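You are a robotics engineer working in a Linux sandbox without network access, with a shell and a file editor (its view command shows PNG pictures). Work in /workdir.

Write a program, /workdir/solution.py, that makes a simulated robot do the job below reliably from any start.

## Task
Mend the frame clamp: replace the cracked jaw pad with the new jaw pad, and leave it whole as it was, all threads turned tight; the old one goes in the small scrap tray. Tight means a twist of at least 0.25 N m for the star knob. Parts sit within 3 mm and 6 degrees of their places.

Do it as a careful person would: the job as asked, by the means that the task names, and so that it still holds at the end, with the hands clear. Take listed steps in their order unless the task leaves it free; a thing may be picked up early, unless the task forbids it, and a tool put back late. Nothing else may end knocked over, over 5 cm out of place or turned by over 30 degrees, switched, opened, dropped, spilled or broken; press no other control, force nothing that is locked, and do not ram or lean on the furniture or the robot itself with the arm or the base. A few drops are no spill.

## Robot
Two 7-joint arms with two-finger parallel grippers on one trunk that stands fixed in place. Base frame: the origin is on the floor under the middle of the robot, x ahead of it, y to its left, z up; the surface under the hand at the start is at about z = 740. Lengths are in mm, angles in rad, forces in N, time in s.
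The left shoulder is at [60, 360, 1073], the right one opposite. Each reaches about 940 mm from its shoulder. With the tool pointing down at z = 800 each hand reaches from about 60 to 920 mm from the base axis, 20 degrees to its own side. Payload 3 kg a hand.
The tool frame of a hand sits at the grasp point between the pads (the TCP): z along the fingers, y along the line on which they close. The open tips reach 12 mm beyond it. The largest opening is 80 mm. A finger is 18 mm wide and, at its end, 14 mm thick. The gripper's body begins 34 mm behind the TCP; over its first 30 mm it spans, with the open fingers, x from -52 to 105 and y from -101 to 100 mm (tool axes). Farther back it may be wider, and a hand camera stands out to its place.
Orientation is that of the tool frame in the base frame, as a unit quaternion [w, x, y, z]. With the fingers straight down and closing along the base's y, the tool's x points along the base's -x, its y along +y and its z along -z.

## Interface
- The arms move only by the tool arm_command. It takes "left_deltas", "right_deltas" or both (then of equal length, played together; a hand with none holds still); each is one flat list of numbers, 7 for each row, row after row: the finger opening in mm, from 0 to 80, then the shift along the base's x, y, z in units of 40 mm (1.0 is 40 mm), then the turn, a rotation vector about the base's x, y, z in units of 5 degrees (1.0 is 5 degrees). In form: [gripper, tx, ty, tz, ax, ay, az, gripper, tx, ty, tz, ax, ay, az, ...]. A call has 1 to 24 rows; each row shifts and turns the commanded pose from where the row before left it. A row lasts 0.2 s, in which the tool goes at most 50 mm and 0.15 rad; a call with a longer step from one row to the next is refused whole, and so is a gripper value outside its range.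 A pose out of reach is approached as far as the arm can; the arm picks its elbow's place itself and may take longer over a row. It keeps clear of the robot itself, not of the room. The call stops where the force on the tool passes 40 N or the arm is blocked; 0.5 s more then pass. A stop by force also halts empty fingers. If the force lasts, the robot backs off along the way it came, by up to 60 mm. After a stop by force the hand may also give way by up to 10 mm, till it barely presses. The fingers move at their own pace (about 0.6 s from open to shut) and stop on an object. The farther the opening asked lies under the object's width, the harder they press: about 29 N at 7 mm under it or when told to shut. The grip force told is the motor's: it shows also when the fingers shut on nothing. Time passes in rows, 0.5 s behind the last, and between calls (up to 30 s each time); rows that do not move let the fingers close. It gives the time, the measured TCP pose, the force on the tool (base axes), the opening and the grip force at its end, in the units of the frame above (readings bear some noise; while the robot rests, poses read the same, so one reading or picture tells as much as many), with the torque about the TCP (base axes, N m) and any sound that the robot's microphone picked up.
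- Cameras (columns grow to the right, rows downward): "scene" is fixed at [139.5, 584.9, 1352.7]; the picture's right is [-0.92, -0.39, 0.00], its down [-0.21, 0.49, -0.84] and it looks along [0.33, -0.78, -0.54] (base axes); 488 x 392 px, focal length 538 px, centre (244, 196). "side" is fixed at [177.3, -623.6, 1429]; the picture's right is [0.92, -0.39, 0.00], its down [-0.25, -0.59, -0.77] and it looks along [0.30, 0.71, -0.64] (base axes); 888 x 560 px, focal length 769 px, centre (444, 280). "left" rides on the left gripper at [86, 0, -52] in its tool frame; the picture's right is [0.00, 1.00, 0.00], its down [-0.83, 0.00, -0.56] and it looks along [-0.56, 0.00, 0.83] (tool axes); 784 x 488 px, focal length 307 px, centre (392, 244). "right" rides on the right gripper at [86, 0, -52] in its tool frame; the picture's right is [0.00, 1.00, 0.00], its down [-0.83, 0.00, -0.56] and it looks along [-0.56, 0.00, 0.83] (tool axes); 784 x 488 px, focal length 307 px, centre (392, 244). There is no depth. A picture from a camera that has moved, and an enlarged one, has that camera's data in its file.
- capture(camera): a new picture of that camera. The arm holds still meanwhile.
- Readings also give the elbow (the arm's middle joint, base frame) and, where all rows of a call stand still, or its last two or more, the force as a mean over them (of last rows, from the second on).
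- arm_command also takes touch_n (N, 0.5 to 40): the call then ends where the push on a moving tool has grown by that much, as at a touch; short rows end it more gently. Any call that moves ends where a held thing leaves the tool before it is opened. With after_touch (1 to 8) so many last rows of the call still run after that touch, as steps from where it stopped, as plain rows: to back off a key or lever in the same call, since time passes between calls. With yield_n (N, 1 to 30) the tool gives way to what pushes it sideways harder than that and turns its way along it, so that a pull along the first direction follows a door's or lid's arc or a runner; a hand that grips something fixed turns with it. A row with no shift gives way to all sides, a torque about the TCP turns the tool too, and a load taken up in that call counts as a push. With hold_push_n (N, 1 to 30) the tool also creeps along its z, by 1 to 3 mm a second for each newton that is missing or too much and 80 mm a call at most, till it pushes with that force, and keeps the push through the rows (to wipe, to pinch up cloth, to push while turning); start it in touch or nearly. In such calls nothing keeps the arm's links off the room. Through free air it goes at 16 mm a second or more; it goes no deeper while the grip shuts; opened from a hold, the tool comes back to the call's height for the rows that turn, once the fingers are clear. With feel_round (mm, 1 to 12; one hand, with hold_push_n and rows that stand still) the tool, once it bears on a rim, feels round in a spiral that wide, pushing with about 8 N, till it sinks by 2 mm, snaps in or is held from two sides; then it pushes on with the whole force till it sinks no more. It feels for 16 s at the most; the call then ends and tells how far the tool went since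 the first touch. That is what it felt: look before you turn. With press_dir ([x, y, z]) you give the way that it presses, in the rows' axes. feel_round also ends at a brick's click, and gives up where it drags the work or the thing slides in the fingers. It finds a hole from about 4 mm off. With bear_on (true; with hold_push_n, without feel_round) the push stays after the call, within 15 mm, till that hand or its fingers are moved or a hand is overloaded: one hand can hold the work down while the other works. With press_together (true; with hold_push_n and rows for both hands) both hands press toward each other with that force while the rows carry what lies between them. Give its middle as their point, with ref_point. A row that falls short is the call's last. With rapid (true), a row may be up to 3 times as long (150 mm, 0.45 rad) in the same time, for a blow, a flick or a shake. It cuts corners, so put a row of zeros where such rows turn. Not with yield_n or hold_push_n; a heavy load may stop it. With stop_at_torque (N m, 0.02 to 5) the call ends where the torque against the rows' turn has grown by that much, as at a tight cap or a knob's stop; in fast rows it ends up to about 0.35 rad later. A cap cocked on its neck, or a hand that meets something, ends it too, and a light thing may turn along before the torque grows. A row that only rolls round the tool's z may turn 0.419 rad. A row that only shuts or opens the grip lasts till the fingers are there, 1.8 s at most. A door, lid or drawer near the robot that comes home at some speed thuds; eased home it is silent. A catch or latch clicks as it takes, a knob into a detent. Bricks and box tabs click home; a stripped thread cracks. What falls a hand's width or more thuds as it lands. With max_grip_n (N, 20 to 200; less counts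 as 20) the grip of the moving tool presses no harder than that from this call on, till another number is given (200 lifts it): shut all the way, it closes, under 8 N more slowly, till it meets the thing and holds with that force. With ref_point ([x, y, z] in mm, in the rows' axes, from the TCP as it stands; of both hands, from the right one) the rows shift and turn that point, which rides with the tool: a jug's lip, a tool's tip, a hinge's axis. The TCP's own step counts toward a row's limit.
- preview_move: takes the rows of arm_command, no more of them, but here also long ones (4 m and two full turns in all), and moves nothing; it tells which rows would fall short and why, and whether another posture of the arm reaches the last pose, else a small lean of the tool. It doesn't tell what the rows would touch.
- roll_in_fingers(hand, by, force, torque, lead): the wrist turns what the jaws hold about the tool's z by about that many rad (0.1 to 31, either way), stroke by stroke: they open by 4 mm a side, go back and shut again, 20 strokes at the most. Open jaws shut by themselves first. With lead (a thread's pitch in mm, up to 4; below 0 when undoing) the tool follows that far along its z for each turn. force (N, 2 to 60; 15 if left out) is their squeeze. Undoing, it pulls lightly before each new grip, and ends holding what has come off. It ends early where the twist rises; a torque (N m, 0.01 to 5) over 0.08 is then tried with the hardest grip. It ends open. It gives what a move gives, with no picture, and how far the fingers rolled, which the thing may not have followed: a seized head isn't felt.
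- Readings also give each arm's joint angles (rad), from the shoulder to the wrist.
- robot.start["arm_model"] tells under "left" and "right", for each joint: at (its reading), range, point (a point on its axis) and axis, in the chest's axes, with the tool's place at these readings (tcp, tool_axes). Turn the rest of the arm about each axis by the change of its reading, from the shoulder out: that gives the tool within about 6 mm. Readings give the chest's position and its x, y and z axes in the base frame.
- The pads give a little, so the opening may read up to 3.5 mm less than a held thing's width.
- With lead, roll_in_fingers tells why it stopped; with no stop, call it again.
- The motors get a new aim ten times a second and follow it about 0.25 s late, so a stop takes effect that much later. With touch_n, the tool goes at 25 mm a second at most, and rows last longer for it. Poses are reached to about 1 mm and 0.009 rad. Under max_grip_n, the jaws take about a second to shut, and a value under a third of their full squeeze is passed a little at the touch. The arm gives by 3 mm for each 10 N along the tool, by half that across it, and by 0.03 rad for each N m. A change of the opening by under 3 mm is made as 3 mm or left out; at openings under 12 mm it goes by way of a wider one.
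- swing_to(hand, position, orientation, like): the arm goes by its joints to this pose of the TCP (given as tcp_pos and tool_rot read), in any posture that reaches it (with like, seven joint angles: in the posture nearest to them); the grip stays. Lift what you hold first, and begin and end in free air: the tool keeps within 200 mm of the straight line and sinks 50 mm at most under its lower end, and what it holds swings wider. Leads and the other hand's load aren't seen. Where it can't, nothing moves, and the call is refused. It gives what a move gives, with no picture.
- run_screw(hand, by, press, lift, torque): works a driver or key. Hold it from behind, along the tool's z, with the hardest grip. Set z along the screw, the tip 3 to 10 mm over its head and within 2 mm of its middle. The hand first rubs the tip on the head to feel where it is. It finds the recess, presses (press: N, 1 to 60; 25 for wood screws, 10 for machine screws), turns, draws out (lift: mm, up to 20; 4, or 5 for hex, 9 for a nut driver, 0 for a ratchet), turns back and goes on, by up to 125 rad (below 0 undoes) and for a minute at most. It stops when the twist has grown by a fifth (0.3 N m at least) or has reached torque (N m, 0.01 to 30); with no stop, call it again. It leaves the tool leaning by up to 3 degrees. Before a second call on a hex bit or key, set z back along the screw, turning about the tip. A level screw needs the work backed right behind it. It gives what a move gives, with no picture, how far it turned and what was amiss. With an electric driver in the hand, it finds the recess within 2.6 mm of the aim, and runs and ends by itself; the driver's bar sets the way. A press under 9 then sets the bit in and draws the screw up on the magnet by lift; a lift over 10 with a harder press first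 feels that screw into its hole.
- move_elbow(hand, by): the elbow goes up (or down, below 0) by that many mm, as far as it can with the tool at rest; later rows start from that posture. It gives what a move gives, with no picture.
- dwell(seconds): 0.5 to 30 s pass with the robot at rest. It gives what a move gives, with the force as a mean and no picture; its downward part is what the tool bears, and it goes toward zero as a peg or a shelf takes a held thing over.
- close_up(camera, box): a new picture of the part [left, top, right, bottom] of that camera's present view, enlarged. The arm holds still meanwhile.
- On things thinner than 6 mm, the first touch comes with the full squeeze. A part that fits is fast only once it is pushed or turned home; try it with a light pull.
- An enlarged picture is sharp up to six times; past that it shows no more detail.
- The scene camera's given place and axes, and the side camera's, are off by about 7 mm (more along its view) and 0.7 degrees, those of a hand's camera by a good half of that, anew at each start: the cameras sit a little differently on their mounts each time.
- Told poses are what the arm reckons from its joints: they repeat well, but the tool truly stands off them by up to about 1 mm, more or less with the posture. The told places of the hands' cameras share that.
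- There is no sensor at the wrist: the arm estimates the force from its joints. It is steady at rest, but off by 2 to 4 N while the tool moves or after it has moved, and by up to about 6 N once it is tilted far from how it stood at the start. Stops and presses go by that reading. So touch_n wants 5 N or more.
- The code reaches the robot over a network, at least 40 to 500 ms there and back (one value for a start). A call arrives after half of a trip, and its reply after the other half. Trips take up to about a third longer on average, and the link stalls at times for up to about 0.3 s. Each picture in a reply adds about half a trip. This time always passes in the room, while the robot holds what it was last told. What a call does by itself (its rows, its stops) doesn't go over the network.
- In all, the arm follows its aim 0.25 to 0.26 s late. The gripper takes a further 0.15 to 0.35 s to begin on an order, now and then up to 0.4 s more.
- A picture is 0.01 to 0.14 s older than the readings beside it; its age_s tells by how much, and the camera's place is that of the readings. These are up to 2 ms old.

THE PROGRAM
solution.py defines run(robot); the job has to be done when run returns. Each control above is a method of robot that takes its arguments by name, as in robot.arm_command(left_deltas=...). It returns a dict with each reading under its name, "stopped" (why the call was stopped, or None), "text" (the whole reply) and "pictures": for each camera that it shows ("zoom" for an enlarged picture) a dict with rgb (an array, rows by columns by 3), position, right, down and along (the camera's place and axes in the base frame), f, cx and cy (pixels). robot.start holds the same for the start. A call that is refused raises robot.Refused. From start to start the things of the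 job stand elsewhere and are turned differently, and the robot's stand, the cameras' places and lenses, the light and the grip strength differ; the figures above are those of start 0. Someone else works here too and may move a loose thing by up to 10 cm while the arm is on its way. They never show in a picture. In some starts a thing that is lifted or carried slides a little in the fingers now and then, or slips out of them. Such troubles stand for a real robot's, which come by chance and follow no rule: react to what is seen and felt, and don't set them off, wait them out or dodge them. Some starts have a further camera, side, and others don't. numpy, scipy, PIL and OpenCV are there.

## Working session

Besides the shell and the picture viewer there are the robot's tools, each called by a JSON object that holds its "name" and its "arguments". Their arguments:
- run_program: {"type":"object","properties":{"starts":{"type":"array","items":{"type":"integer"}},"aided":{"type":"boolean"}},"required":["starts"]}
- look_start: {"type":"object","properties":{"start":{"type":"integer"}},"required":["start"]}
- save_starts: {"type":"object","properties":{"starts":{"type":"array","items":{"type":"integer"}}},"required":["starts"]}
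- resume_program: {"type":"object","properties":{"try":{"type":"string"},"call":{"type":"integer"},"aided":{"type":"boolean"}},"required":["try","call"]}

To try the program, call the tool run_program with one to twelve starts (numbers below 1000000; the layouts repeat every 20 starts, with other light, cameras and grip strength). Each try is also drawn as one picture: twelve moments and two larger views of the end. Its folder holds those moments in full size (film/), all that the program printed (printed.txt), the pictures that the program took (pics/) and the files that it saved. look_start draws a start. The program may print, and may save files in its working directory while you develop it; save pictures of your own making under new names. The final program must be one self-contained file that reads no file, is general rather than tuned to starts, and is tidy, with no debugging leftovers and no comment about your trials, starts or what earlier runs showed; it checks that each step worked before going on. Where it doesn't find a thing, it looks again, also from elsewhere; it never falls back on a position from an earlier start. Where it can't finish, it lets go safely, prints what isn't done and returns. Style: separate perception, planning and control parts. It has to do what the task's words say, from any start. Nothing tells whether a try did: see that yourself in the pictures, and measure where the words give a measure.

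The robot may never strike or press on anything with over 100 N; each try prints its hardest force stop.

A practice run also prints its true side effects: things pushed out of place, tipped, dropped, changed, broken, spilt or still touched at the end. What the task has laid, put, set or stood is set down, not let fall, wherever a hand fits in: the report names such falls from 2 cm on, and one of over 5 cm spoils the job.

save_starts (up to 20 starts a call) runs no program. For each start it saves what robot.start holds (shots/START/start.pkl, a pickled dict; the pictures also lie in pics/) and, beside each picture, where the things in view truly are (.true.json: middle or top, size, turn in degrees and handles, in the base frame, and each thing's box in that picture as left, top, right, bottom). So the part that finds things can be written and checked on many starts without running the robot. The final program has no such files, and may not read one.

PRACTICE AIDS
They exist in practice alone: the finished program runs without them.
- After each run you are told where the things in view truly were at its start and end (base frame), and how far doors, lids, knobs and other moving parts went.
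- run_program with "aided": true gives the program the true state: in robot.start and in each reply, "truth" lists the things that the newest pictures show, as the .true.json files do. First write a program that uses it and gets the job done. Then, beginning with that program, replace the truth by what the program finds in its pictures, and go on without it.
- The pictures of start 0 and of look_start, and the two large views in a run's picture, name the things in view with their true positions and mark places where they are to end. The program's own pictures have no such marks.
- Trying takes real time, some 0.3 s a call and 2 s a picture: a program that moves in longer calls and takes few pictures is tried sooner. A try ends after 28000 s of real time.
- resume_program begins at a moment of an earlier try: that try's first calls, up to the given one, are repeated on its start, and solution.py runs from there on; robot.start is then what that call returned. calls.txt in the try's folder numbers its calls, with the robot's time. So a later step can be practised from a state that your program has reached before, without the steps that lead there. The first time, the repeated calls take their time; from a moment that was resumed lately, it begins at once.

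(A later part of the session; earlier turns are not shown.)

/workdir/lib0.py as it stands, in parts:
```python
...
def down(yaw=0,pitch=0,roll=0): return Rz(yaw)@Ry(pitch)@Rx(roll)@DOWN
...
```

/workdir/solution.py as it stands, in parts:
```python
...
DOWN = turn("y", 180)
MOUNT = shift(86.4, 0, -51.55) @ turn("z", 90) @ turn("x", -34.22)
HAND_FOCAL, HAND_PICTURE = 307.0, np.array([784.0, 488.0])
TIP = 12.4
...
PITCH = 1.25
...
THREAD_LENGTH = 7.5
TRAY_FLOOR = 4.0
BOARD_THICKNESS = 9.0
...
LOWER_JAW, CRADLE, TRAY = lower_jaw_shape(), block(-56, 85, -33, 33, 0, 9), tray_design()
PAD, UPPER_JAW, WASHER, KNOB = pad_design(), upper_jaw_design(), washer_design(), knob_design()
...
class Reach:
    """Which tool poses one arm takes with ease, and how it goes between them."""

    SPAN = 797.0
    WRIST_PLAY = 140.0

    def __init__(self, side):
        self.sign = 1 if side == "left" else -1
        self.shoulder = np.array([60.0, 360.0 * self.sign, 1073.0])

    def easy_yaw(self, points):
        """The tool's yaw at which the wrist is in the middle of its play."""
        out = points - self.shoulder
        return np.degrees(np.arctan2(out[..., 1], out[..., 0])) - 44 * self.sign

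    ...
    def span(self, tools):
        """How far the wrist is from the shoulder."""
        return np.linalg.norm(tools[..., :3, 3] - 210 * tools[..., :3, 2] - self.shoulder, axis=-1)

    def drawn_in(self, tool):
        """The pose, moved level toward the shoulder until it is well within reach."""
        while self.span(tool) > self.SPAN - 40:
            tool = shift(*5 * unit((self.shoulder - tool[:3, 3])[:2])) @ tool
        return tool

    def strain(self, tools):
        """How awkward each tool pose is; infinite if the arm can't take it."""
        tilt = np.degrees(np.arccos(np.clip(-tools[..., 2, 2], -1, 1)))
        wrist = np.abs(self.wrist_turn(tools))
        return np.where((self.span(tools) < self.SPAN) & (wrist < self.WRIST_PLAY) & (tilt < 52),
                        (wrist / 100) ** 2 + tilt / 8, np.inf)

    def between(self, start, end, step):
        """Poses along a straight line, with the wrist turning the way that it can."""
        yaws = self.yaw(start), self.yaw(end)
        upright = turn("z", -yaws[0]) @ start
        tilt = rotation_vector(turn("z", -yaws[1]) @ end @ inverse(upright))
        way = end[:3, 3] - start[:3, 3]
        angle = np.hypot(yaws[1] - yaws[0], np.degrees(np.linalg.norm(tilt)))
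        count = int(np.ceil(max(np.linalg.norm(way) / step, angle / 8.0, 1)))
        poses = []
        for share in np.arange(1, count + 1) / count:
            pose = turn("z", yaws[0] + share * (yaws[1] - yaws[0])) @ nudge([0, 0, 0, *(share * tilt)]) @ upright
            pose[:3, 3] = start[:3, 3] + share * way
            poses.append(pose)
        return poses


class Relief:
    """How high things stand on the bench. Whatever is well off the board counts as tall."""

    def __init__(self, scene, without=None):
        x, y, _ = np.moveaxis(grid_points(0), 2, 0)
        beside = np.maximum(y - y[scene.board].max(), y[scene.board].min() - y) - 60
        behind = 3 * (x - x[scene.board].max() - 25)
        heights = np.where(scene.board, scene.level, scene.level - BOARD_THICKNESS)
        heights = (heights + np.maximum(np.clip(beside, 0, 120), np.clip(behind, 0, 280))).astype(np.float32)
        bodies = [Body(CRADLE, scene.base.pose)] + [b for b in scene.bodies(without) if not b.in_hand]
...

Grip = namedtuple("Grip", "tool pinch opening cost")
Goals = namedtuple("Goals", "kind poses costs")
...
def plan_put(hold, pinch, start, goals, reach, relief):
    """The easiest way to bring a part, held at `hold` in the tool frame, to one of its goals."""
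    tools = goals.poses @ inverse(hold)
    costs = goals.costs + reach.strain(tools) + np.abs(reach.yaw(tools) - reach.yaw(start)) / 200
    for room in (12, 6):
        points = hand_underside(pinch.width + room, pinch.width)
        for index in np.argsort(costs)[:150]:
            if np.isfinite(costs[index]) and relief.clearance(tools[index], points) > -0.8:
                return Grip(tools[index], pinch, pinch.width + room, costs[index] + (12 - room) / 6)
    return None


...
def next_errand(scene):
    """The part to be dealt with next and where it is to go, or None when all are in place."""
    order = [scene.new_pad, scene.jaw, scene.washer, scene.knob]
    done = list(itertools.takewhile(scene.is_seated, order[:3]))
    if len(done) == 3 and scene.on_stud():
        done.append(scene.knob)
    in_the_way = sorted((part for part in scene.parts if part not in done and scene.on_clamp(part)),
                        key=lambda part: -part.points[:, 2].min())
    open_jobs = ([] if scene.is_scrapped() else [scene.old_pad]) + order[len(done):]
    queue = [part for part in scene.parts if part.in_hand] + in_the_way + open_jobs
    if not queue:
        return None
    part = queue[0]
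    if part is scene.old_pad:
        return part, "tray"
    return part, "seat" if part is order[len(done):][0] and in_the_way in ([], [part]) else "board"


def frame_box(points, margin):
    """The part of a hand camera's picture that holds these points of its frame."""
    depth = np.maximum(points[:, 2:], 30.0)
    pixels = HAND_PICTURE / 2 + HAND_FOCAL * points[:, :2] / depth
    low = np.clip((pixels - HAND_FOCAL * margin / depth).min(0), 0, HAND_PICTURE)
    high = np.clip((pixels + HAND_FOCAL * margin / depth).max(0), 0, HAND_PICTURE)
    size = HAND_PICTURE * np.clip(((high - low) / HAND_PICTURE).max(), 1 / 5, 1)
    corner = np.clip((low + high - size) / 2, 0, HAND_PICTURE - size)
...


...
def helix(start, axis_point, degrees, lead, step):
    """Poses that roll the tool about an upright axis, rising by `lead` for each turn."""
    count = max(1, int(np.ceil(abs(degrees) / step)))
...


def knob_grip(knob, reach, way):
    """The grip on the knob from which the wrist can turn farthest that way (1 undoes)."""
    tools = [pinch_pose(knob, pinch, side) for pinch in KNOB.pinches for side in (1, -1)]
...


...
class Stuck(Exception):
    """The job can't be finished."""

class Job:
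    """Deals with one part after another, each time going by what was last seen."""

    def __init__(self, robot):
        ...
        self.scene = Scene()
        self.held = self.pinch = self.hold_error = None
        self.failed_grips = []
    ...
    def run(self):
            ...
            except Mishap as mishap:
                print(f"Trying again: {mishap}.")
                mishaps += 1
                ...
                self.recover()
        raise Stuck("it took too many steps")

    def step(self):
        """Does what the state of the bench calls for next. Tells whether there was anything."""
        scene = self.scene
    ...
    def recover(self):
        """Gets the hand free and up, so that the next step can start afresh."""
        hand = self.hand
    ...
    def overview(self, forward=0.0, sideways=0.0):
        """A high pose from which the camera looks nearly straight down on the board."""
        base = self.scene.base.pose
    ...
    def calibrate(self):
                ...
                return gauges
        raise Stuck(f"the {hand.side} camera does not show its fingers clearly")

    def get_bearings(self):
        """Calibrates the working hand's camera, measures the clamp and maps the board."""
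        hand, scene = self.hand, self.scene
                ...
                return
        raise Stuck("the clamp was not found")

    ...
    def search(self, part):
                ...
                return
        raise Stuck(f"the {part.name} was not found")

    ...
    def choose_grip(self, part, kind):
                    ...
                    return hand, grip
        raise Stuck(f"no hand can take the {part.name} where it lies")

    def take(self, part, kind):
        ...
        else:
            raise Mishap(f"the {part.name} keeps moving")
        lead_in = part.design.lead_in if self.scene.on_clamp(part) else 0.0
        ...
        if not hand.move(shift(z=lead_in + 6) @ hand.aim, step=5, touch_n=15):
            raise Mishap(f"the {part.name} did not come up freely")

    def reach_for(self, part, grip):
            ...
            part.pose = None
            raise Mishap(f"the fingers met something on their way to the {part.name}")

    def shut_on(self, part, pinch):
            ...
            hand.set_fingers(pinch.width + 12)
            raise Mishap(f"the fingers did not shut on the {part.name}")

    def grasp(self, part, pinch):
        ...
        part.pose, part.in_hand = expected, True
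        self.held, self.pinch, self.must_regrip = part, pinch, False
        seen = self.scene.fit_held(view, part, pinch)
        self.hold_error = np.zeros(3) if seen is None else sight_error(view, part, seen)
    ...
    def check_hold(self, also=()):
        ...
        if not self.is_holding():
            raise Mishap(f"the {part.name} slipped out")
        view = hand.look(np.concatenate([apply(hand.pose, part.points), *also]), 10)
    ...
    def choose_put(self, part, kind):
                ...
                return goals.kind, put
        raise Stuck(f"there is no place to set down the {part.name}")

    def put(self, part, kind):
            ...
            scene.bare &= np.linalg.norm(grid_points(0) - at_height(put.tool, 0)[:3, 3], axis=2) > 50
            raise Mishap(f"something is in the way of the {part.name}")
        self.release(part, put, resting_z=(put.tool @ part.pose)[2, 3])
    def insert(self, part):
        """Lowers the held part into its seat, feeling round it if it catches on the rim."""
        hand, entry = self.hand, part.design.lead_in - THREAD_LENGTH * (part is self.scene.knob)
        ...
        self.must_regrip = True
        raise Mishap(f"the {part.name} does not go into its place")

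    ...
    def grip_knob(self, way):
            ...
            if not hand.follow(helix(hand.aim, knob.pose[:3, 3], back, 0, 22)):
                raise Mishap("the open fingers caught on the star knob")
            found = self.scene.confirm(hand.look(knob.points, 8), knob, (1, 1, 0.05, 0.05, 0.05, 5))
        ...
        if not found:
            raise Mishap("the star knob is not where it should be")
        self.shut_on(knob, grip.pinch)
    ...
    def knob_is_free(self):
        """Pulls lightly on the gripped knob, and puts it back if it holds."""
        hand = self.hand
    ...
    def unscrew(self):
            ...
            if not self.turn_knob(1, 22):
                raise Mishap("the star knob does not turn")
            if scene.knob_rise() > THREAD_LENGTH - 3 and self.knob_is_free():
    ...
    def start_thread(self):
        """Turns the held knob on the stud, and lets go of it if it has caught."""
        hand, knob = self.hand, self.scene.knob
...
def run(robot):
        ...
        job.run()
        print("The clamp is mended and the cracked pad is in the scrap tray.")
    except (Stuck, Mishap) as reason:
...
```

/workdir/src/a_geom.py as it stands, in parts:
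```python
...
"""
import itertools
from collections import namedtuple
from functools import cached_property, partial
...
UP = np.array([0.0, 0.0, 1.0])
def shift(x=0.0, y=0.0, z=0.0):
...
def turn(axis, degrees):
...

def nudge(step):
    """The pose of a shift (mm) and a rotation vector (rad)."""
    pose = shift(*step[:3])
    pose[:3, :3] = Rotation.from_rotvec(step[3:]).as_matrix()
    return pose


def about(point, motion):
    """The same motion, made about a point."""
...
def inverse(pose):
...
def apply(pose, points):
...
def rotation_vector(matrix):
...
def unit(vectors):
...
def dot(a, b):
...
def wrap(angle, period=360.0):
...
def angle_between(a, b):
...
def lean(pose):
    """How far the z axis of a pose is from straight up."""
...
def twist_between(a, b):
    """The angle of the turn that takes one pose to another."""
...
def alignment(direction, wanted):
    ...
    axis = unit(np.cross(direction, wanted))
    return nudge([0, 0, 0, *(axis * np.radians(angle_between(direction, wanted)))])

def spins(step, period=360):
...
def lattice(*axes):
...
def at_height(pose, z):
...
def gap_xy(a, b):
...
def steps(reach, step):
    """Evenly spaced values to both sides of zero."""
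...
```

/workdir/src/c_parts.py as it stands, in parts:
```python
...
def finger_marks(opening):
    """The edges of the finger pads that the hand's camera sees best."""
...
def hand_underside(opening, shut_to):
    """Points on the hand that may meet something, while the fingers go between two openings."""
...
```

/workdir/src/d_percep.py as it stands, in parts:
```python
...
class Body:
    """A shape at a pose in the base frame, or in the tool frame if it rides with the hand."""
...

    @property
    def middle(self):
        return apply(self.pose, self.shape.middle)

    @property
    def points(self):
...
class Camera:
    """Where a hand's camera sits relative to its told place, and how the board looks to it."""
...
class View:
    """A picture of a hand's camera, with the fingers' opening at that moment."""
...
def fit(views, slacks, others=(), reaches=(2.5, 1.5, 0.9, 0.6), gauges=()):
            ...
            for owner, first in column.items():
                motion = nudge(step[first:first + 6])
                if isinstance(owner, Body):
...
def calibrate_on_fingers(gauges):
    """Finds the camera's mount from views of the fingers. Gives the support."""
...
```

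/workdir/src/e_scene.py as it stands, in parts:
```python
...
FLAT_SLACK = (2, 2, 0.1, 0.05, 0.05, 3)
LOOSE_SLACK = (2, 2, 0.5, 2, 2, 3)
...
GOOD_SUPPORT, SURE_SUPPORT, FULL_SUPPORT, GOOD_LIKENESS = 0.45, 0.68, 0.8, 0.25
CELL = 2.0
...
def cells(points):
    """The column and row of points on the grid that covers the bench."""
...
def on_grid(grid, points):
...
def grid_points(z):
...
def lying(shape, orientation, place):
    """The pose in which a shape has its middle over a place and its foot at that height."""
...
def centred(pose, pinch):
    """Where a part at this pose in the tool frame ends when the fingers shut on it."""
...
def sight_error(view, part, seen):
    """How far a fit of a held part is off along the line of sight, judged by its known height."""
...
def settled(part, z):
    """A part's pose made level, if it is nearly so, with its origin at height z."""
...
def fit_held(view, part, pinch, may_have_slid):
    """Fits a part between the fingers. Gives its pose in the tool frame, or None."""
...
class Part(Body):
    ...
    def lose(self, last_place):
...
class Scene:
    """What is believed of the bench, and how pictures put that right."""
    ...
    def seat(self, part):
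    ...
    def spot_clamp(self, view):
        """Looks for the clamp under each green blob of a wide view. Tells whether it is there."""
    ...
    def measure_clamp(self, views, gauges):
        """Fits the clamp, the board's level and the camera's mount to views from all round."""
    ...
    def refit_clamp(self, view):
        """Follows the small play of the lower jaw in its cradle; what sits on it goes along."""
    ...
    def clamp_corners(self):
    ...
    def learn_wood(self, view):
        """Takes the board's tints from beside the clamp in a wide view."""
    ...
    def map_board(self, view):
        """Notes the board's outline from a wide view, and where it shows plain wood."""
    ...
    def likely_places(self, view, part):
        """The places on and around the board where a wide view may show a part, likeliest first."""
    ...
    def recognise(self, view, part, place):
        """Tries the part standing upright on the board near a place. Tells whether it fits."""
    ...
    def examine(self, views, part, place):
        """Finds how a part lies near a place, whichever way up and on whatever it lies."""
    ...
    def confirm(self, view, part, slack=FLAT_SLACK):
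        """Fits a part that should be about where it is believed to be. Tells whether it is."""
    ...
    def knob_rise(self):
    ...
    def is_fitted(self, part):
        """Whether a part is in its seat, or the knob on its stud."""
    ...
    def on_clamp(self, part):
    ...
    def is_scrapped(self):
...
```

View /workdir/v/a.png

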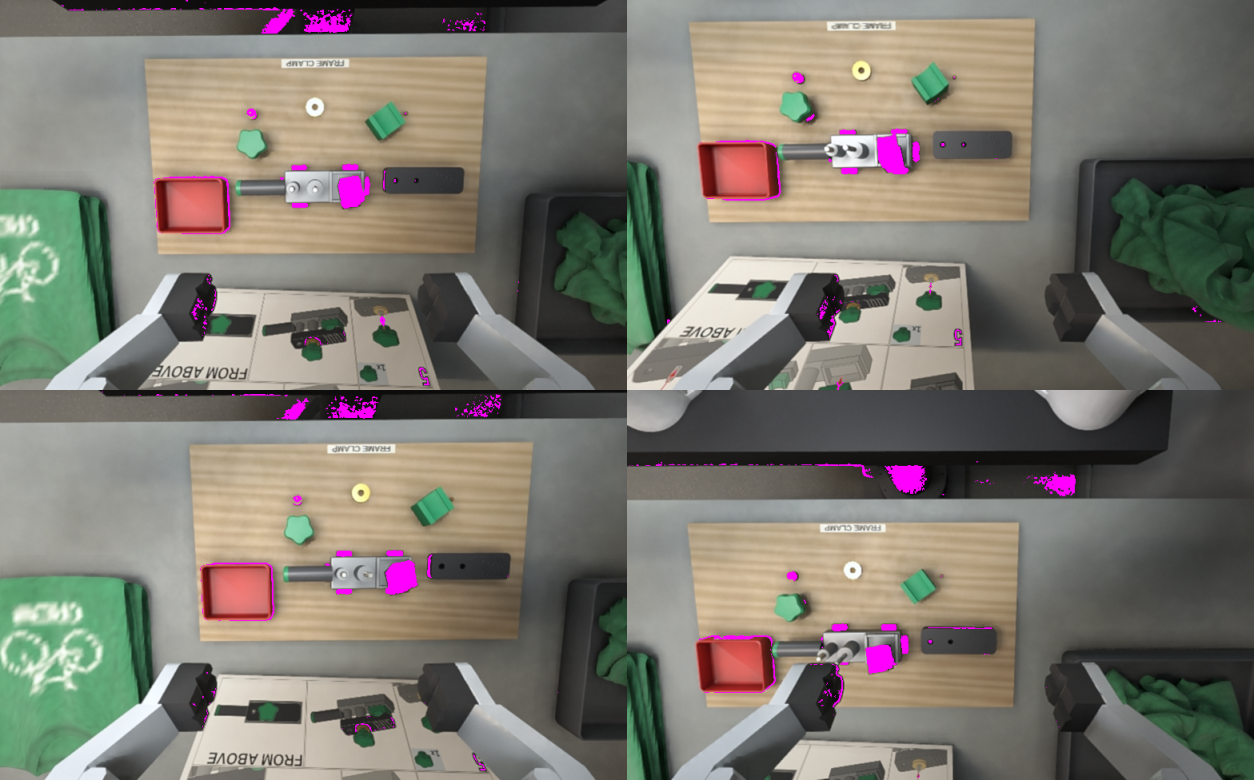

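```bash
cd /workdir; cat > src/f_plan.py <<'E'
# ============================================================== planning

class Reach:
    """Which tool poses one arm takes with ease, and how it goes between them."""

    SPAN = 797.0
    WRIST_PLAY = 140.0

    def __init__(self, side):
        self.sign = 1 if side == "left" else -1
        self.shoulder = np.array([60.0, 360.0 * self.sign, 1073.0])

    def easy_yaw(self, points):
        """The tool's yaw at which the wrist is in the middle of its play."""
        out = points - self.shoulder
        return np.degrees(np.arctan2(out[..., 1], out[..., 0])) - 44 * self.sign

    def wrist_turn(self, tools):
        yaw = np.arctan2(-tools[..., 1, 0] - tools[..., 0, 1], tools[..., 1, 1] - tools[..., 0, 0])
        return wrap(np.degrees(yaw) - self.easy_yaw(tools[..., :3, 3]))

    def yaw(self, tools):
        return self.easy_yaw(tools[..., :3, 3]) + self.wrist_turn(tools)

    def span(self, tools):
        """How far the wrist is from the shoulder."""
        return np.linalg.norm(tools[..., :3, 3] - 210 * tools[..., :3, 2] - self.shoulder, axis=-1)

    def drawn_in(self, tool):
        """The pose, moved level toward the shoulder until it is well within reach."""
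        while self.span(tool) > self.SPAN - 40:
            tool = shift(*5 * unit((self.shoulder - tool[:3, 3])[:2])) @ tool
        return tool

    def strain(self, tools, max_tilt=50.0):
        """How awkward each tool pose is; infinite if the arm can't take it."""
        tilt = np.degrees(np.arccos(np.clip(-tools[..., 2, 2], -1, 1)))
        wrist = np.abs(self.wrist_turn(tools))
        possible = (self.span(tools) < self.SPAN) & (wrist < self.WRIST_PLAY) & (tilt < max_tilt)
        return np.where(possible, (wrist / 100) ** 2 + tilt / 8, np.inf)

    def between(self, start, end, step):
        """Poses along a straight line, with the wrist turning the way that it can."""
        first, last = self.yaw(start), self.yaw(end)
        upright = turn("z", -first) @ start
        tilt = rotation_vector(turn("z", -last) @ end @ inverse(upright))
        way = end[:3, 3] - start[:3, 3]
        angle = np.hypot(last - first, np.degrees(np.linalg.norm(tilt)))
        count = int(np.ceil(max(np.linalg.norm(way) / step, angle / 8.0, 1)))
        poses = []
        for share in np.arange(1, count + 1) / count:
            pose = turn("z", first + share * (last - first)) @ rotation(share * tilt) @ upright
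            pose[:3, 3] = start[:3, 3] + share * way
            poses.append(pose)
        return poses

    def facing(self, twist):
        """The level pose, high over the board, in which this hand meets the other one."""
        return shift(490, 0, 980) @ turn("x", -90 * self.sign) @ turn("z", twist * self.sign) @ DOWN

    def before_facing(self):
        return shift(490, 130 * self.sign, 1000) @ turn("z", -20 * self.sign) @ DOWN


class Relief:
    """How high things stand on the bench. Whatever is well off the board counts as tall."""

    def __init__(self, scene, without=None):
        x, y, _ = np.moveaxis(grid_points(0), 2, 0)
        beside = np.maximum(y - y[scene.board].max(), y[scene.board].min() - y) - 60
        behind = 3 * (x - x[scene.board].max() - 25)
        ground = np.where(scene.board, scene.level, scene.level - BOARD_THICKNESS)
        ground += np.maximum(np.clip(beside, 0, 120), np.clip(behind, 0, 280))
        bodies = [Body(CRADLE, scene.base.pose)] + scene.bodies(without)
        triangles = np.concatenate([apply(body.pose, body.shape.triangles)
                                    for body in bodies if not body.in_hand])
        tops = triangles[:, :, 2].max(1)
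        things = np.zeros(ground.shape, np.float32)
        for index in np.argsort(tops):
            cv2.fillConvexPoly(things, cells(triangles[index]), float(tops[index]))
        self.taken = things > 0
        self.heights = cv2.dilate(np.maximum(ground, things), np.ones((3, 3), np.uint8))
        self.level = scene.level

    def clearance(self, tool, points):
        placed = apply(tool, points)
        return float(np.min(placed[:, 2] - on_grid(self.heights, placed)))

    def raised(self, tool, points):
        """The pose, raised until these points of the tool clear all things, also unseen ones."""
        room = min(self.clearance(tool, points), apply(tool, points)[:, 2].min() - self.level - 30)
        return shift(z=max(0.0, 9 - room)) @ tool

    def route(self, reach, start, end, points):
        """Waypoints on which these points of the tool pass over all things."""
        height = -np.inf
        for tool in reach.between(start, end, 8.0):
            needed = self.raised(tool, points)[2, 3]
            if needed > tool[2, 3]:
                height = max(height, needed)
        return [at_height(pose, height) for pose in (start, end) if pose[2, 3] < height] + [end]


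Grip = namedtuple("Grip", "tool pinch opening cost")
Goals = namedtuple("Goals", "kind poses costs max_tilt", defaults=[50.0])
Handover = namedtuple("Handover", "giving taking pinch cost")


def pinch_pose(pose, pinch, side, tilt=0.0, toward=-UP):
    """The tool pose that takes a part by a pinch, pointing as nearly as it can in a direction."""
    across = side * pose[:3, :3] @ np.asarray(pinch.axis, float)
    along = unit(toward - dot(toward, across) * across)
    tool = shift(*apply(pose, pinch.middle))
    tool[:3, :3] = np.column_stack([np.cross(across, along), across, along])
    return tool @ turn("y", tilt) @ shift(z=-pinch.rise)


def backed_off(tool, distance):
    """The pose drawn back upward, with each finger staying in its plane."""
    across = tool[:3, 1]
    return shift(*distance * unit(UP - across[2] * across)) @ tool


def fits_in_hand(shape, hold, pinch):
    """Whether a part at `hold` in the tool frame stays out of the fingers' way and the palm."""
    x, y, z = apply(hold, shape.points).T
    fouls_finger = (abs(x) < FINGER_WIDTH / 2) & (z < TIP) & (abs(y) > pinch.width / 2 + 2.5)
    return not np.any(fouls_finger | (z < PALM + 3))


def possible_grips(part, reach, relief):
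    for pinch, (room, squeeze_cost) in itertools.product(part.design.pinches, ((16, 0), (7, 2))):
        if abs(part.pose[2, :3] @ pinch.axis) > 0.75:
            continue
        points = hand_underside(pinch.width + room, pinch.width)
        for side, tilt in itertools.product((1, -1), (0, 10, -10, 20, -20, 32, -32, 45, -45)):
            tool = pinch_pose(part.pose, pinch, side, tilt)
            cost = float(reach.strain(tool)) + squeeze_cost + 2 * pinch.makeshift
            if not np.isfinite(cost):
                continue
            lift = max(0.0, 1.0 - relief.clearance(tool, points))
            tool = shift(z=lift) @ tool
            if lift <= pinch.spare and fits_in_hand(part.shape, inverse(tool) @ part.pose, pinch):
                yield Grip(tool, pinch, pinch.width + room, cost + lift / 8)


def plan_put(goals, reach, relief, hold, pinch, start):
    """The easiest way to bring a part, held at `hold` in the tool frame, to one of its goals."""
    if goals.kind == "seat" and pinch.makeshift:
        return None
    tools = goals.poses @ inverse(hold)
    costs = goals.costs + reach.strain(tools, goals.max_tilt)
    costs += np.abs(reach.yaw(tools) - reach.yaw(start)) / 200
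    order = np.argsort(costs)[:np.isfinite(costs).sum()]
    for room in (12, 6):
        points = hand_underside(pinch.width + room, pinch.width)
        corners = points[ConvexHull(points).vertices]
        lowest = (tools[order, 2, :3] @ corners.T).min(1) + tools[order, 2, 3]
        for index in order[lowest > relief.level - 0.8][:150]:
            if relief.clearance(tools[index], points) > -0.8:
                return Grip(tools[index], pinch, pinch.width + room, costs[index] + (12 - room) / 6)
    return None


def plan_handover(part, giver, taker, hold, pinch, start):
    """The best way for the other hand to take a part that is held upside down, or None."""
    fingers, options = hand_underside(pinch.width + 12, pinch.width), []
    for twist, other, side in itertools.product(range(0, 91, 30), part.design.pinches, (1, -1)):
        giving = giver.facing(twist)
        pose = giving @ hold
        taking = pinch_pose(pose, other, side, toward=-giving[:3, 2])
        off = min(twist_between(taking, taker.facing(angle)) for angle in range(0, 91, 10))
        tilt = angle_between(taking[:3, 2], -pose[:3, 2])
        if off < 25 and tilt < 50 and fits_in_hand(part.shape, inverse(taking) @ pose, other):
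            gap = cdist(apply(giving, fingers),
                        apply(taking, hand_underside(other.width + 20, other.width))).min()
            if gap > 6:
                options.append(Handover(giving, taking, other,
                                        (off + tilt) / 8 + 20 / gap + 2 * other.makeshift))
    return min(options, key=lambda option: option.cost, default=None)


def plan_take(part, carry_on, start, reach, relief, failures):
    """The grip with which a part is best taken, given a plan for what follows, or None."""
    def effort(grip):
        again = sum(gap_xy(grip.tool, tool) < 10 and twist_between(grip.tool, tool) < 25
                    for tool in failures)
        return grip.cost + 1.5 * again + abs(reach.yaw(grip.tool) - reach.yaw(start)) / 400

    best, chosen = np.inf, None
    for grip in sorted(possible_grips(part, reach, relief), key=effort):
        if effort(grip) >= best:
            break
        then = carry_on(inverse(grip.tool) @ part.pose, grip.pinch, grip.tool)
        if then is not None and effort(grip) + then.cost < best:
            best = effort(grip) + then.cost
            chosen = grip._replace(cost=best)
    return chosen


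def seat_goals(scene, part):
    if part is scene.knob:
        poses = [scene.seat(part) @ shift(z=THREAD_LENGTH) @ spin for spin in spins(12)]
        return Goals("seat", np.array(poses), np.zeros(len(poses)), 12.0)
    poses = [scene.seat(part) @ twin for twin in part.design.twins]
    return Goals("seat", np.array(poses), np.zeros(len(poses)))


def tray_goals(scene, part):
    poses, costs = [], []
    for face, spin in itertools.product([np.eye(4), FLIPPED, *ON_ITS_SIDES], spins(15)):
        pose = lying(part.shape, spin @ face, (0, 0, TRAY_FLOOR))
        room = np.array([43.0, 32.0]) - np.abs(apply(pose, part.shape.points)[:, :2]).max(0)
        for place in lattice([-1, 0, 1], [-1, 0, 1]) * np.clip(room, 0, None):
            poses.append(scene.tray.pose @ shift(*place) @ pose)
            costs.append(np.linalg.norm(place) / 15)
    return Goals("tray", np.array(poses), np.array(costs))


def parking_goals(scene, part, relief, kind, stances):
    """Places for a part in these stances on plain board, clear of all things and near the clamp."""
    def distances(mask):
        return CELL * cv2.distanceTransform(mask.astype(np.uint8), cv2.DIST_L2, 5)

    margin = 30 if kind == "board" else 38
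    free = (distances(scene.bare) > 10) & (distances(~relief.taken) > margin)
    stud = scene.base.pose[:3, 3]
    places = stud + lattice(np.arange(-190, 31, 20), steps(260, 20), [0])
    places = places[on_grid(free, places)]
    rim = part.shape.points[::7]
    solid = np.concatenate([rim + share * (part.shape.middle - rim) for share in (0, 0.35, 0.7)])
    poses, costs = [np.zeros((0, 4, 4))], [np.zeros(0)]
    for spin, stance in itertools.product(spins(15), stances):
        pose = lying(part.shape, spin @ stance, np.zeros(3))
        spots = places[on_grid(free, places[:, None] + apply(pose, solid)).all(1)]
        poses.append(np.repeat(pose[None], len(spots), 0))
        poses[-1][:, :3, 3] += spots
        costs.append(np.linalg.norm(spots - stud, axis=1) / 100 + part.tilt_at(stance) / 6)
    return Goals(kind, np.concatenate(poses), np.concatenate(costs))


def goal_choices(scene, part, pose, kind, relief):
    """Where a part that is now at this pose is to go, then the goals to fall back on."""
    if kind == "seat":
        yield seat_goals(scene, part)
    if kind == "tray" and scene.tray.pose is not None:
        yield tray_goals(scene, part)
    upright = [np.eye(4), FLIPPED] if part is scene.washer else [np.eye(4)]
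    yield parking_goals(scene, part, relief, "board", upright)
    better = [way for way in part.design.stances if part.tilt_at(way) < part.tilt_at(pose) - 12]
    yield parking_goals(scene, part, relief, "tumble", better)


def next_errand(scene):
    """The part to be dealt with next and where it is to go, or None when all are in place."""
    stack = [scene.new_pad, scene.jaw, scene.washer, scene.knob]
    done = list(itertools.takewhile(lambda part: scene.is_fitted(part) and not part.fell, stack))
    to_fit = stack[len(done):]
    to_scrap = [] if scene.is_scrapped() and not scene.old_pad.fell else [scene.old_pad]
    in_the_way = sorted((part for part in scene.parts if part not in done and scene.on_clamp(part)),
                        key=lambda part: -part.middle[2])
    queue = [part for part in scene.parts if part.in_hand] + in_the_way + to_scrap + to_fit
    if not queue:
        return None
    part = queue[0]
    if part is scene.old_pad:
        return part, "tray"
    return part, "seat" if part is to_fit[0] and in_the_way in ([], [part]) else "board"


def frame_box(points, margin):
    """The part of a hand camera's picture that holds these points of its frame."""
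    depth = np.maximum(points[:, 2:], 30.0)
    pixels = HAND_PICTURE / 2 + HAND_FOCAL * points[:, :2] / depth
    low = np.clip((pixels - HAND_FOCAL * margin / depth).min(0), 0, HAND_PICTURE)
    high = np.clip((pixels + HAND_FOCAL * margin / depth).max(0), 0, HAND_PICTURE)
    size = HAND_PICTURE * np.clip(((high - low) / HAND_PICTURE).max(), 1 / 5, 1)
    corner = np.clip((low + high - size) / 2, 0, HAND_PICTURE - size)
    return [int(round(value)) for value in (*corner, *(corner + size))]


def viewpoint(target, distance, yaw):
    """The upright tool pose at which the hand's camera looks at a point from that far."""
    tool = turn("z", yaw) @ DOWN
    return shift(*(np.asarray(target) - apply(tool @ MOUNT, (0, 0, distance)))) @ tool


def helix(start, axis_point, degrees, lead, step):
    """Poses that roll the tool about an upright axis, rising by `lead` for each turn."""
    count = max(1, int(np.ceil(abs(degrees) / step)))
    return [shift(z=lead * angle / 360) @ about(axis_point, turn("z", angle)) @ start
            for angle in degrees * np.arange(1, count + 1) / count]


def knob_grip(knob, reach, way):
    """The grip on the knob from which the wrist can turn farthest that way (1 undoes)."""
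    grips = [Grip(pinch_pose(knob, pinch, side), pinch, 66.0, 0.0)
             for pinch in KNOB.pinches if not pinch.makeshift for side in (1, -1)]
    return min((grip for grip in grips if abs(reach.wrist_turn(grip.tool)) < reach.WRIST_PLAY),
               key=lambda grip: way * reach.wrist_turn(grip.tool))


def wound_back(tool, axis_point, reach):
    """The pose turned about an upright axis till all the wrist's play is left for tightening."""
    return about(axis_point, turn("z", reach.WRIST_PLAY - 4 - reach.wrist_turn(tool))) @ tool


E
cat > src/g_control.py <<'E'
# =============================================================== control

TOUCH = 7.0


class Mishap(Exception):
    """A step did not go as planned; it can be tried again after a new look."""


class Hand:
    """One arm with its gripper and camera.

    Poses are those of the tool as the camera's told place implies them.
    `aim` is the pose last asked for, from which the next row starts, and
    `order` is the opening that the rows ask for.
    """

    def __init__(self, robot, side):
        self.robot, self.side = robot, side
        self.reach = Reach(side)
        self.camera, self.calibrated = Camera(), False
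        self.offset, self.looks = np.zeros(3), 0
        self.read(robot.start)
        self.aim, self.doubt = self.pose.copy(), 1.0
        self.order = min(self.opening, 80.0)

    def call(self, control, **arguments):
        try:
            return getattr(self.robot, control)(**arguments)
        except self.robot.Refused as refusal:
            raise Mishap(f"the robot refused {control} ({refusal})") from refusal

    def read(self, reply):
        w, x, y, z = reply[f"{self.side}_tool_rot"]
        self.pose = shift(*(np.array(reply[f"{self.side}_tcp_pos"]) - self.offset))
        self.pose[:3, :3] = Rotation.from_quat([x, y, z, w]).as_matrix()
        self.force = np.array(reply[f"{self.side}_force"])
        self.torque = np.array(reply[f"{self.side}_torque"])
        self.opening = reply[f"{self.side}_grip_width"]

    def follow(self, poses, **stops):
        """Runs the tool through poses, one row each. Tells whether it got to the end."""
        for first in range(0, len(poses), 24):
            path, rows = [self.aim, *poses[first:first + 24]], []
            for before, after in zip(path, path[1:]):
                rows += [min(self.order, 80.0), *((after - before)[:3, 3] / 40),
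                         *(np.degrees(rotation_vector(after @ inverse(before))) / 5)]
            deltas = {f"{self.side}_deltas": [float(value) for value in rows]}
            reply = self.call("arm_command", **deltas, **stops)
            self.read(reply)
            self.aim = path[-1].copy()
            if reply["stopped"]:
                self.aim, self.doubt = self.pose.copy(), 0.3
                return False
        return True

    def move(self, *waypoints, step=45.0, **stops):
        """Goes straight from each waypoint to the next. Tells whether it got to the end."""
        corners = [self.aim, *waypoints]
        return self.follow([pose for start, end in zip(corners, corners[1:])
                            for pose in self.reach.between(start, end, step)], **stops)

    def go(self, *waypoints, step=45.0):
        """Moves through free air, and learns from the arrival where the rows start from."""
        if not self.move(*waypoints, step=step):
            raise Mishap(f"the {self.side} hand was stopped on its way")
        error = self.pose[:3, 3] - self.aim[:3, 3]
        if np.linalg.norm(error) > 4 or twist_between(self.pose, self.aim) > 3:
            self.aim, self.doubt = self.pose.copy(), 0.3
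            raise Mishap(f"the {self.side} hand fell short of its aim")
        self.doubt += 0.01
        gain = self.doubt / (self.doubt + 0.11)
        twist = rotation_vector(inverse(self.aim) @ self.pose)
        self.aim = shift(*gain * error) @ self.aim @ rotation(gain * twist)
        self.doubt *= 1 - gain

    def lower(self, tool, slow_from, beyond=6.0):
        """Feels its way down to a pose and a little past it. Gives how far above it it ended."""
        near = backed_off(tool, min(slow_from, self.aim[2, 3] - tool[2, 3]))
        self.follow(self.reach.between(self.aim, near, 5.0)
                    + self.reach.between(near, shift(z=-beyond) @ tool, 1.8), touch_n=TOUCH)
        return self.pose[2, 3] - tool[2, 3]

    def set_fingers(self, opening):
        self.order = float(np.clip(opening, 0, 80))
        self.follow([self.aim])

    def look(self, points=None, margin=12.0):
        """Takes a picture, enlarged to these points of the base frame if any are given."""
        if points is None:
            picture = self.call("capture", camera=self.side)["pictures"][self.side]
        else:
            eye = self.pose @ MOUNT @ self.camera.correction
            box = frame_box(apply(inverse(eye), points), margin)
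            picture = self.call("close_up", camera=self.side, box=box)["pictures"]["zoom"]
        view = View(picture, self.camera, self.opening)
        self.looks += 1
        change = (self.pose[:3, 3] - view.tool[:3, 3]) / min(self.looks, 12)
        self.offset += change
        self.aim = shift(*-change) @ self.aim
        self.pose = shift(*-change) @ self.pose
        return view


E
cat > src/h_job.py <<'E'
# =============================================================== the job

HOVER = 65.0
HIGH = 1090.0
SEATING_TORQUE, FINAL_TORQUE = 0.45, 0.55
FEEL_PATTERN = [(0, 0), (0, 0), (1.2, 0), (-1.2, 0), (0, 1.2), (0, -1.2), (2.4, 0), (-2.4, 0)]
MAX_STEPS, MAX_MISHAPS = 80, 16


class Stuck(Exception):
    """The job can't be finished."""


class Job:
    """Deals with one part after another, each time going by what was last seen."""

    def __init__(self, robot):
        self.hands = [Hand(robot, side) for side in ("left", "right")]
        self.hand = self.hands[0]
        self.scene = Scene()
        self.held = self.pinch = self.hold_error = None
        self.failed_grips = []
        self.must_regrip = self.tight = self.reviewed = False

    def run(self):
        mishaps = 0
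        for _ in range(MAX_STEPS):
            try:
                if not self.step():
                    return
            except Mishap as mishap:
                mishaps += 1
                if mishaps > MAX_MISHAPS:
                    raise Stuck(str(mishap)) from mishap
                print(f"Trying again: {mishap}.")
                self.recover()
        raise Stuck("it took too many steps")

    def step(self):
        """Does what the state of the bench calls for next. Tells whether there was anything."""
        scene = self.scene
        missing = [part for part in (*scene.parts, scene.tray) if part.pose is None]
        errand = next_errand(scene)
        if not scene.board.any():
            self.get_bearings()
        elif self.held is not None:
            self.put(*errand)
        elif missing:
            self.search(missing[0])
        elif errand is not None and errand[0] is scene.knob and scene.is_fitted(scene.knob):
            self.unscrew()
        elif errand is not None:
            self.take(*errand)
        elif not self.tight:
            self.tighten()
        elif not self.reviewed:
            self.review()
        else:
            return False
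        return True

    def recover(self):
        """Gets the hand free and up, so that the next step can start afresh."""
        hand = self.hand
        if self.held is not None and not self.is_holding():
            self.forget_load()
        if self.held is None:
            hand.set_fingers(max(hand.order, hand.opening + 10))
        if hand.aim[2, 3] < self.scene.level + 160:
            hand.move(backed_off(hand.aim, 40), step=10)

    # ---- getting about

    def other(self, hand):
        return self.hands[hand is self.hands[0]]

    def stow(self, hand):
        hand.go(at_height(hand.aim, max(hand.aim[2, 3], HIGH)),
                shift(400, 500 * hand.reach.sign, HIGH) @ DOWN)

    def use(self, hand):
        if hand is not self.hand:
            self.stow(self.hand)
            self.hand = hand
        if not hand.calibrated:
            self.go_high(self.overview())
            self.calibrate()
            self.scene.learn_wood(hand.look())

    def overview(self, forward=0.0, sideways=0.0):
        """A high pose from which the camera looks nearly straight down on the board."""
        base = self.scene.base.pose
        x, y = (580.0, 20.0) if base is None else base[:2, 3] + (20, 0)
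        tool = shift(x + forward, y + sideways, HIGH) @ turn("y", 28) @ DOWN
        return self.hand.reach.drawn_in(tool)

    def go_high(self, tool):
        hand = self.hand
        height = max(hand.aim[2, 3], HIGH)
        hand.go(at_height(hand.aim, height), at_height(tool, height), tool)

    def travel(self, tool):
        hand = self.hand
        points = hand_underside(max(hand.order, hand.opening), hand.opening)
        if self.held is not None:
            load = self.held.points[::3]
            points = np.concatenate([points, load, load + (0, 0, TIP - load[:, 2].min())])
        hand.go(*Relief(self.scene).route(hand.reach, hand.aim, tool, points))

    # ---- finding things

    def calibrate(self):
        hand = self.hand
        for openings in ((70, 24), (60, 34), (50, 16)):
            gauges = []
            for opening in openings:
                hand.set_fingers(opening)
                gauges.append(hand.look(apply(hand.pose, finger_marks(opening).points), 18))
            hand.set_fingers(80)
            if calibrate_on_fingers(gauges) > SURE_SUPPORT:
                hand.calibrated = True
                return gauges
        raise Mishap(f"the {hand.side} camera does not show its fingers clearly")

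    def get_bearings(self):
        """Calibrates the working hand's camera, measures the clamp and maps the board."""
        hand, scene = self.hand, self.scene
        self.stow(self.other(hand))
        self.go_high(self.overview())
        gauges = self.calibrate()
        for forward, sideways in ((0, 0), (-100, -150), (-100, 180), (100, -100), (100, 150)):
            scene.base.pose = None
            self.go_high(self.overview(forward, sideways))
            if not scene.spot_clamp(hand.look()):
                continue
            self.go_high(self.overview())
            wide, views = hand.look(), []
            target = apply(scene.base.pose, (10, 0, 56))
            corners = apply(scene.base.pose, lattice([-50, 78], [-25, 25], [10, 104]))
            for angle in (80, 0, -80):
                tool = viewpoint(target, 200, hand.reach.easy_yaw(target) + angle)
                (hand.go if views else self.go_high)(hand.reach.drawn_in(tool))
                views.append(hand.look(corners, 10))
            if scene.measure_clamp(views, gauges):
                scene.learn_wood(wide)
                if scene.map_board(wide):
                    return
        raise Stuck("the clamp was not found")

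    def look_closer(self, part, place):
        """An enlarged view of where a part may be, on the board or on top of something."""
        return self.hand.look(place + np.outer([0, 50], UP), 0.7 * part.shape.size.max() + 15)

    def look_round(self, part, place):
        """Views of a place from above and from three sides."""
        hand, relief, points = self.hand, Relief(self.scene), hand_underside(80, 80)
        views = [self.look_closer(part, place)]
        target = np.append(place[:2], self.scene.level + 50)
        for angle in (100, 0, -100):
            tool = hand.reach.drawn_in(viewpoint(target, 220, hand.reach.easy_yaw(target) + angle))
            self.travel(relief.raised(tool, points))
            views.append(self.look_closer(part, place))
        return views

    def search(self, part):
        """Looks for a part all over the board. One that was disturbed may lie any way up."""
        scene = self.scene
        self.use(self.hands[0])
        self.hand.order = 80.0
        for forward, sideways in ((0, 0), (60, 130), (60, -130), (-120, 150), (-120, -150)):
            overview = self.overview(forward, sideways)
            self.go_high(overview)
            for place in scene.likely_places(self.hand.look(), part)[:2]:
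                if part is scene.tray or part.last_place is None:
                    if scene.recognise(self.look_closer(part, place), part, place):
                        return
                if part is not scene.tray:
                    if scene.examine(self.look_round(part, place), part, place):
                        return
                    self.go_high(overview)
        raise Stuck(f"the {part.name} was not found")

    def inspect(self, part, slack=FLAT_SLACK):
        """Looks at a part from where the hand is. Tells whether it is where it should be."""
        scene = self.scene
        if scene.on_clamp(part):
            view = self.hand.look(np.concatenate([part.points, scene.clamp_corners()]), 6)
            scene.refit_clamp(view)
        else:
            view = self.hand.look(part.points, 20)
        return scene.confirm(view, part, slack)

    # ---- taking

    def choose_grip(self, part, kind):
        """The hand and grip that bring a part farthest toward its goal."""
        def best(plan_for):
            options = [(hand, plan_take(part, plan_for(hand), hand.aim, hand.reach, relief,
                                        self.failed_grips)) for hand in self.hands]
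            return min(((hand, grip) for hand, grip in options if grip is not None), default=None,
                       key=lambda option: option[1].cost + 4 * self.hands.index(option[0])
                       + 1.5 * (option[0] is not self.hand))

        relief = Relief(self.scene, part)
        for goals in goal_choices(self.scene, part, part.pose, kind, relief):
            choice = best(lambda hand: partial(plan_put, goals, hand.reach, relief))
            if choice is not None:
                return choice
        choice = best(lambda hand: partial(plan_handover, part, hand.reach, self.other(hand).reach))
        if choice is None:
            raise Stuck(f"no hand can take the {part.name} where it lies")
        return choice

    def take(self, part, kind):
        hand, grip = self.choose_grip(part, kind)
        if part.tilt > 110 and kind != "tray" and not self.other(hand).calibrated:
            self.use(self.other(hand))
        for _ in range(3):
            self.use(hand)
            hand.order = grip.opening
            self.travel(backed_off(grip.tool, HOVER))
            if not self.inspect(part):
                self.failed_grips.append(grip.tool)
                return
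            hand, grip = self.choose_grip(part, kind)
            above = backed_off(grip.tool, HOVER)
            if hand is self.hand and gap_xy(above, hand.aim) < 12 and twist_between(above, hand.aim) < 25:
                break
        else:
            raise Mishap(f"the {part.name} keeps moving")
        lead_in = part.design.lead_in if self.scene.on_clamp(part) else 0.0
        self.reach_for(part, grip)
        self.grasp(part, grip.pinch)
        if not hand.move(shift(z=lead_in + 6) @ hand.aim, step=5, touch_n=15):
            raise Mishap(f"the {part.name} did not come up freely")

    def reach_for(self, part, grip):
        hand = self.hand
        hand.order = grip.opening
        hand.go(backed_off(grip.tool, HOVER))
        if hand.lower(grip.tool, slow_from=4, beyond=0) > 2.5:
            self.failed_grips.append(grip.tool)
            part.lose(part.middle)
            raise Mishap(f"the fingers met something on their way to the {part.name}")

    def shut_on(self, part, pinch):
        hand = self.hand
        hand.set_fingers(pinch.width - 10)
        if not max(pinch.width - 4, 3) < hand.opening < pinch.width + 3:
            self.failed_grips.append(hand.aim)
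            part.lose(part.middle)
            hand.set_fingers(pinch.width + 12)
            raise Mishap(f"the fingers did not shut on the {part.name}")

    def grasp(self, part, pinch):
        self.shut_on(part, pinch)
        self.measure_hold(part, pinch, part.pose)

    def measure_hold(self, part, pinch, pose):
        """Notes that the fingers have shut on a part at this pose, and measures how it sits."""
        view = self.hand.look(apply(pose, part.shape.points), 10)
        part.pose, part.in_hand = centred(inverse(view.tool) @ pose, pinch), True
        self.held, self.pinch, self.must_regrip = part, pinch, False
        seen = fit_held(view, part, pinch, may_have_slid=False)
        self.hold_error = np.zeros(3) if seen is None else sight_error(view, part, seen)
        if seen is not None:
            part.pose = shift(*-self.hold_error) @ seen

    # ---- holding

    def is_holding(self):
        return self.hand.opening > max(self.pinch.width - 6, 3.0)

    def forget_load(self):
        self.held.lose(self.hand.pose[:3, 3])
        self.held.fell, self.held = True, None

    def check_hold(self, also=()):
        """Measures anew how the held part sits. Gives the view, which shows other points too."""
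        hand, part = self.hand, self.held
        if not self.is_holding():
            raise Mishap(f"the {part.name} slipped out")
        view = hand.look(np.concatenate([apply(hand.pose, part.points), *also]), 10)
        seen = fit_held(view, part, self.pinch, may_have_slid=True)
        if seen is not None:
            part.pose = shift(*-self.hold_error) @ seen
        return view

    def plan_passing(self, part):
        giver, taker = self.hand, self.other(self.hand)
        if not taker.calibrated:
            return None
        return plan_handover(part, giver.reach, taker.reach, part.pose, self.pinch, giver.aim)

    def turn_over(self, part):
        """Passes a part that is held upside down to the other hand, which takes it by its top."""
        giver, taker = self.hand, self.other(self.hand)
        self.travel(giver.reach.before_facing())
        try:
            self.check_hold()
            plan = self.plan_passing(part)
            if plan is None:
                raise Mishap(f"the {part.name} has shifted in the fingers")
            taker.order = plan.pinch.width + 20
            taker.go(taker.reach.before_facing() @ shift(y=70 * taker.reach.sign),
                     plan.taking @ shift(z=-170))
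            giver.go(plan.giving @ shift(z=-70), plan.giving, step=25)
            self.check_hold()
            pose = giver.pose @ part.pose
            side = np.sign(dot(plan.taking[:3, 1], pose[:3, :3] @ plan.pinch.axis))
            taking = pinch_pose(pose, plan.pinch, side, toward=-giver.pose[:3, 2])
            taker.go(taking @ shift(z=-50), step=25)
            if not taker.move(taking, step=5, touch_n=TOUCH):
                raise Mishap("the hands touched")
            taker.set_fingers(plan.pinch.width - 10)
            if not -4 < taker.opening - plan.pinch.width < 3:
                raise Mishap(f"the {taker.side} hand did not get hold of the {part.name}")
            giver.set_fingers(self.pinch.width + 12)
            self.hand = taker
            self.measure_hold(part, plan.pinch, pose)
        finally:
            self.part_hands()

    def part_hands(self):
        """Takes the empty hand away from the working one, and turns that one downward."""
        empty = self.other(self.hand)
        empty.set_fingers(max(empty.order, empty.opening + 10))
        for hand in (empty, self.hand):
            if lean(hand.aim) < 135:
                way = max(0.0, 100 - hand.reach.sign * hand.aim[1, 3])
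                hand.move(hand.aim @ shift(z=-way), step=12)
                hand.move(hand.reach.before_facing())
            if hand is empty:
                self.stow(hand)

    # ---- putting

    def choose_put(self, part, kind):
        """The kind of goal and the way to it that bring the held part farthest, or None."""
        hand, relief = self.hand, Relief(self.scene)
        for goals in goal_choices(self.scene, part, self.taken_as, kind, relief):
            put = plan_put(goals, hand.reach, relief, part.pose, self.pinch, hand.aim)
            if put is not None:
                return goals.kind, put
        return None, None

    def put(self, part, wanted):
        scene = self.scene
        if not self.is_holding():
            raise Mishap(f"the {part.name} slipped out")
        kind, put = self.choose_put(part, "board" if self.must_regrip else wanted)
        if kind is None and self.plan_passing(part) is not None:
            self.turn_over(part)
        elif kind is None:
            self.set_down_anyhow(part)
        elif kind == "seat":
            self.travel(shift(z=HOVER) @ put.tool)
            scene.refit_clamp(self.check_hold([scene.clamp_corners()]))
            self.insert(part)
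        elif kind == "tray":
            self.travel(shift(z=HOVER) @ put.tool)
            if scene.confirm(self.check_hold([scene.tray.points]), scene.tray):
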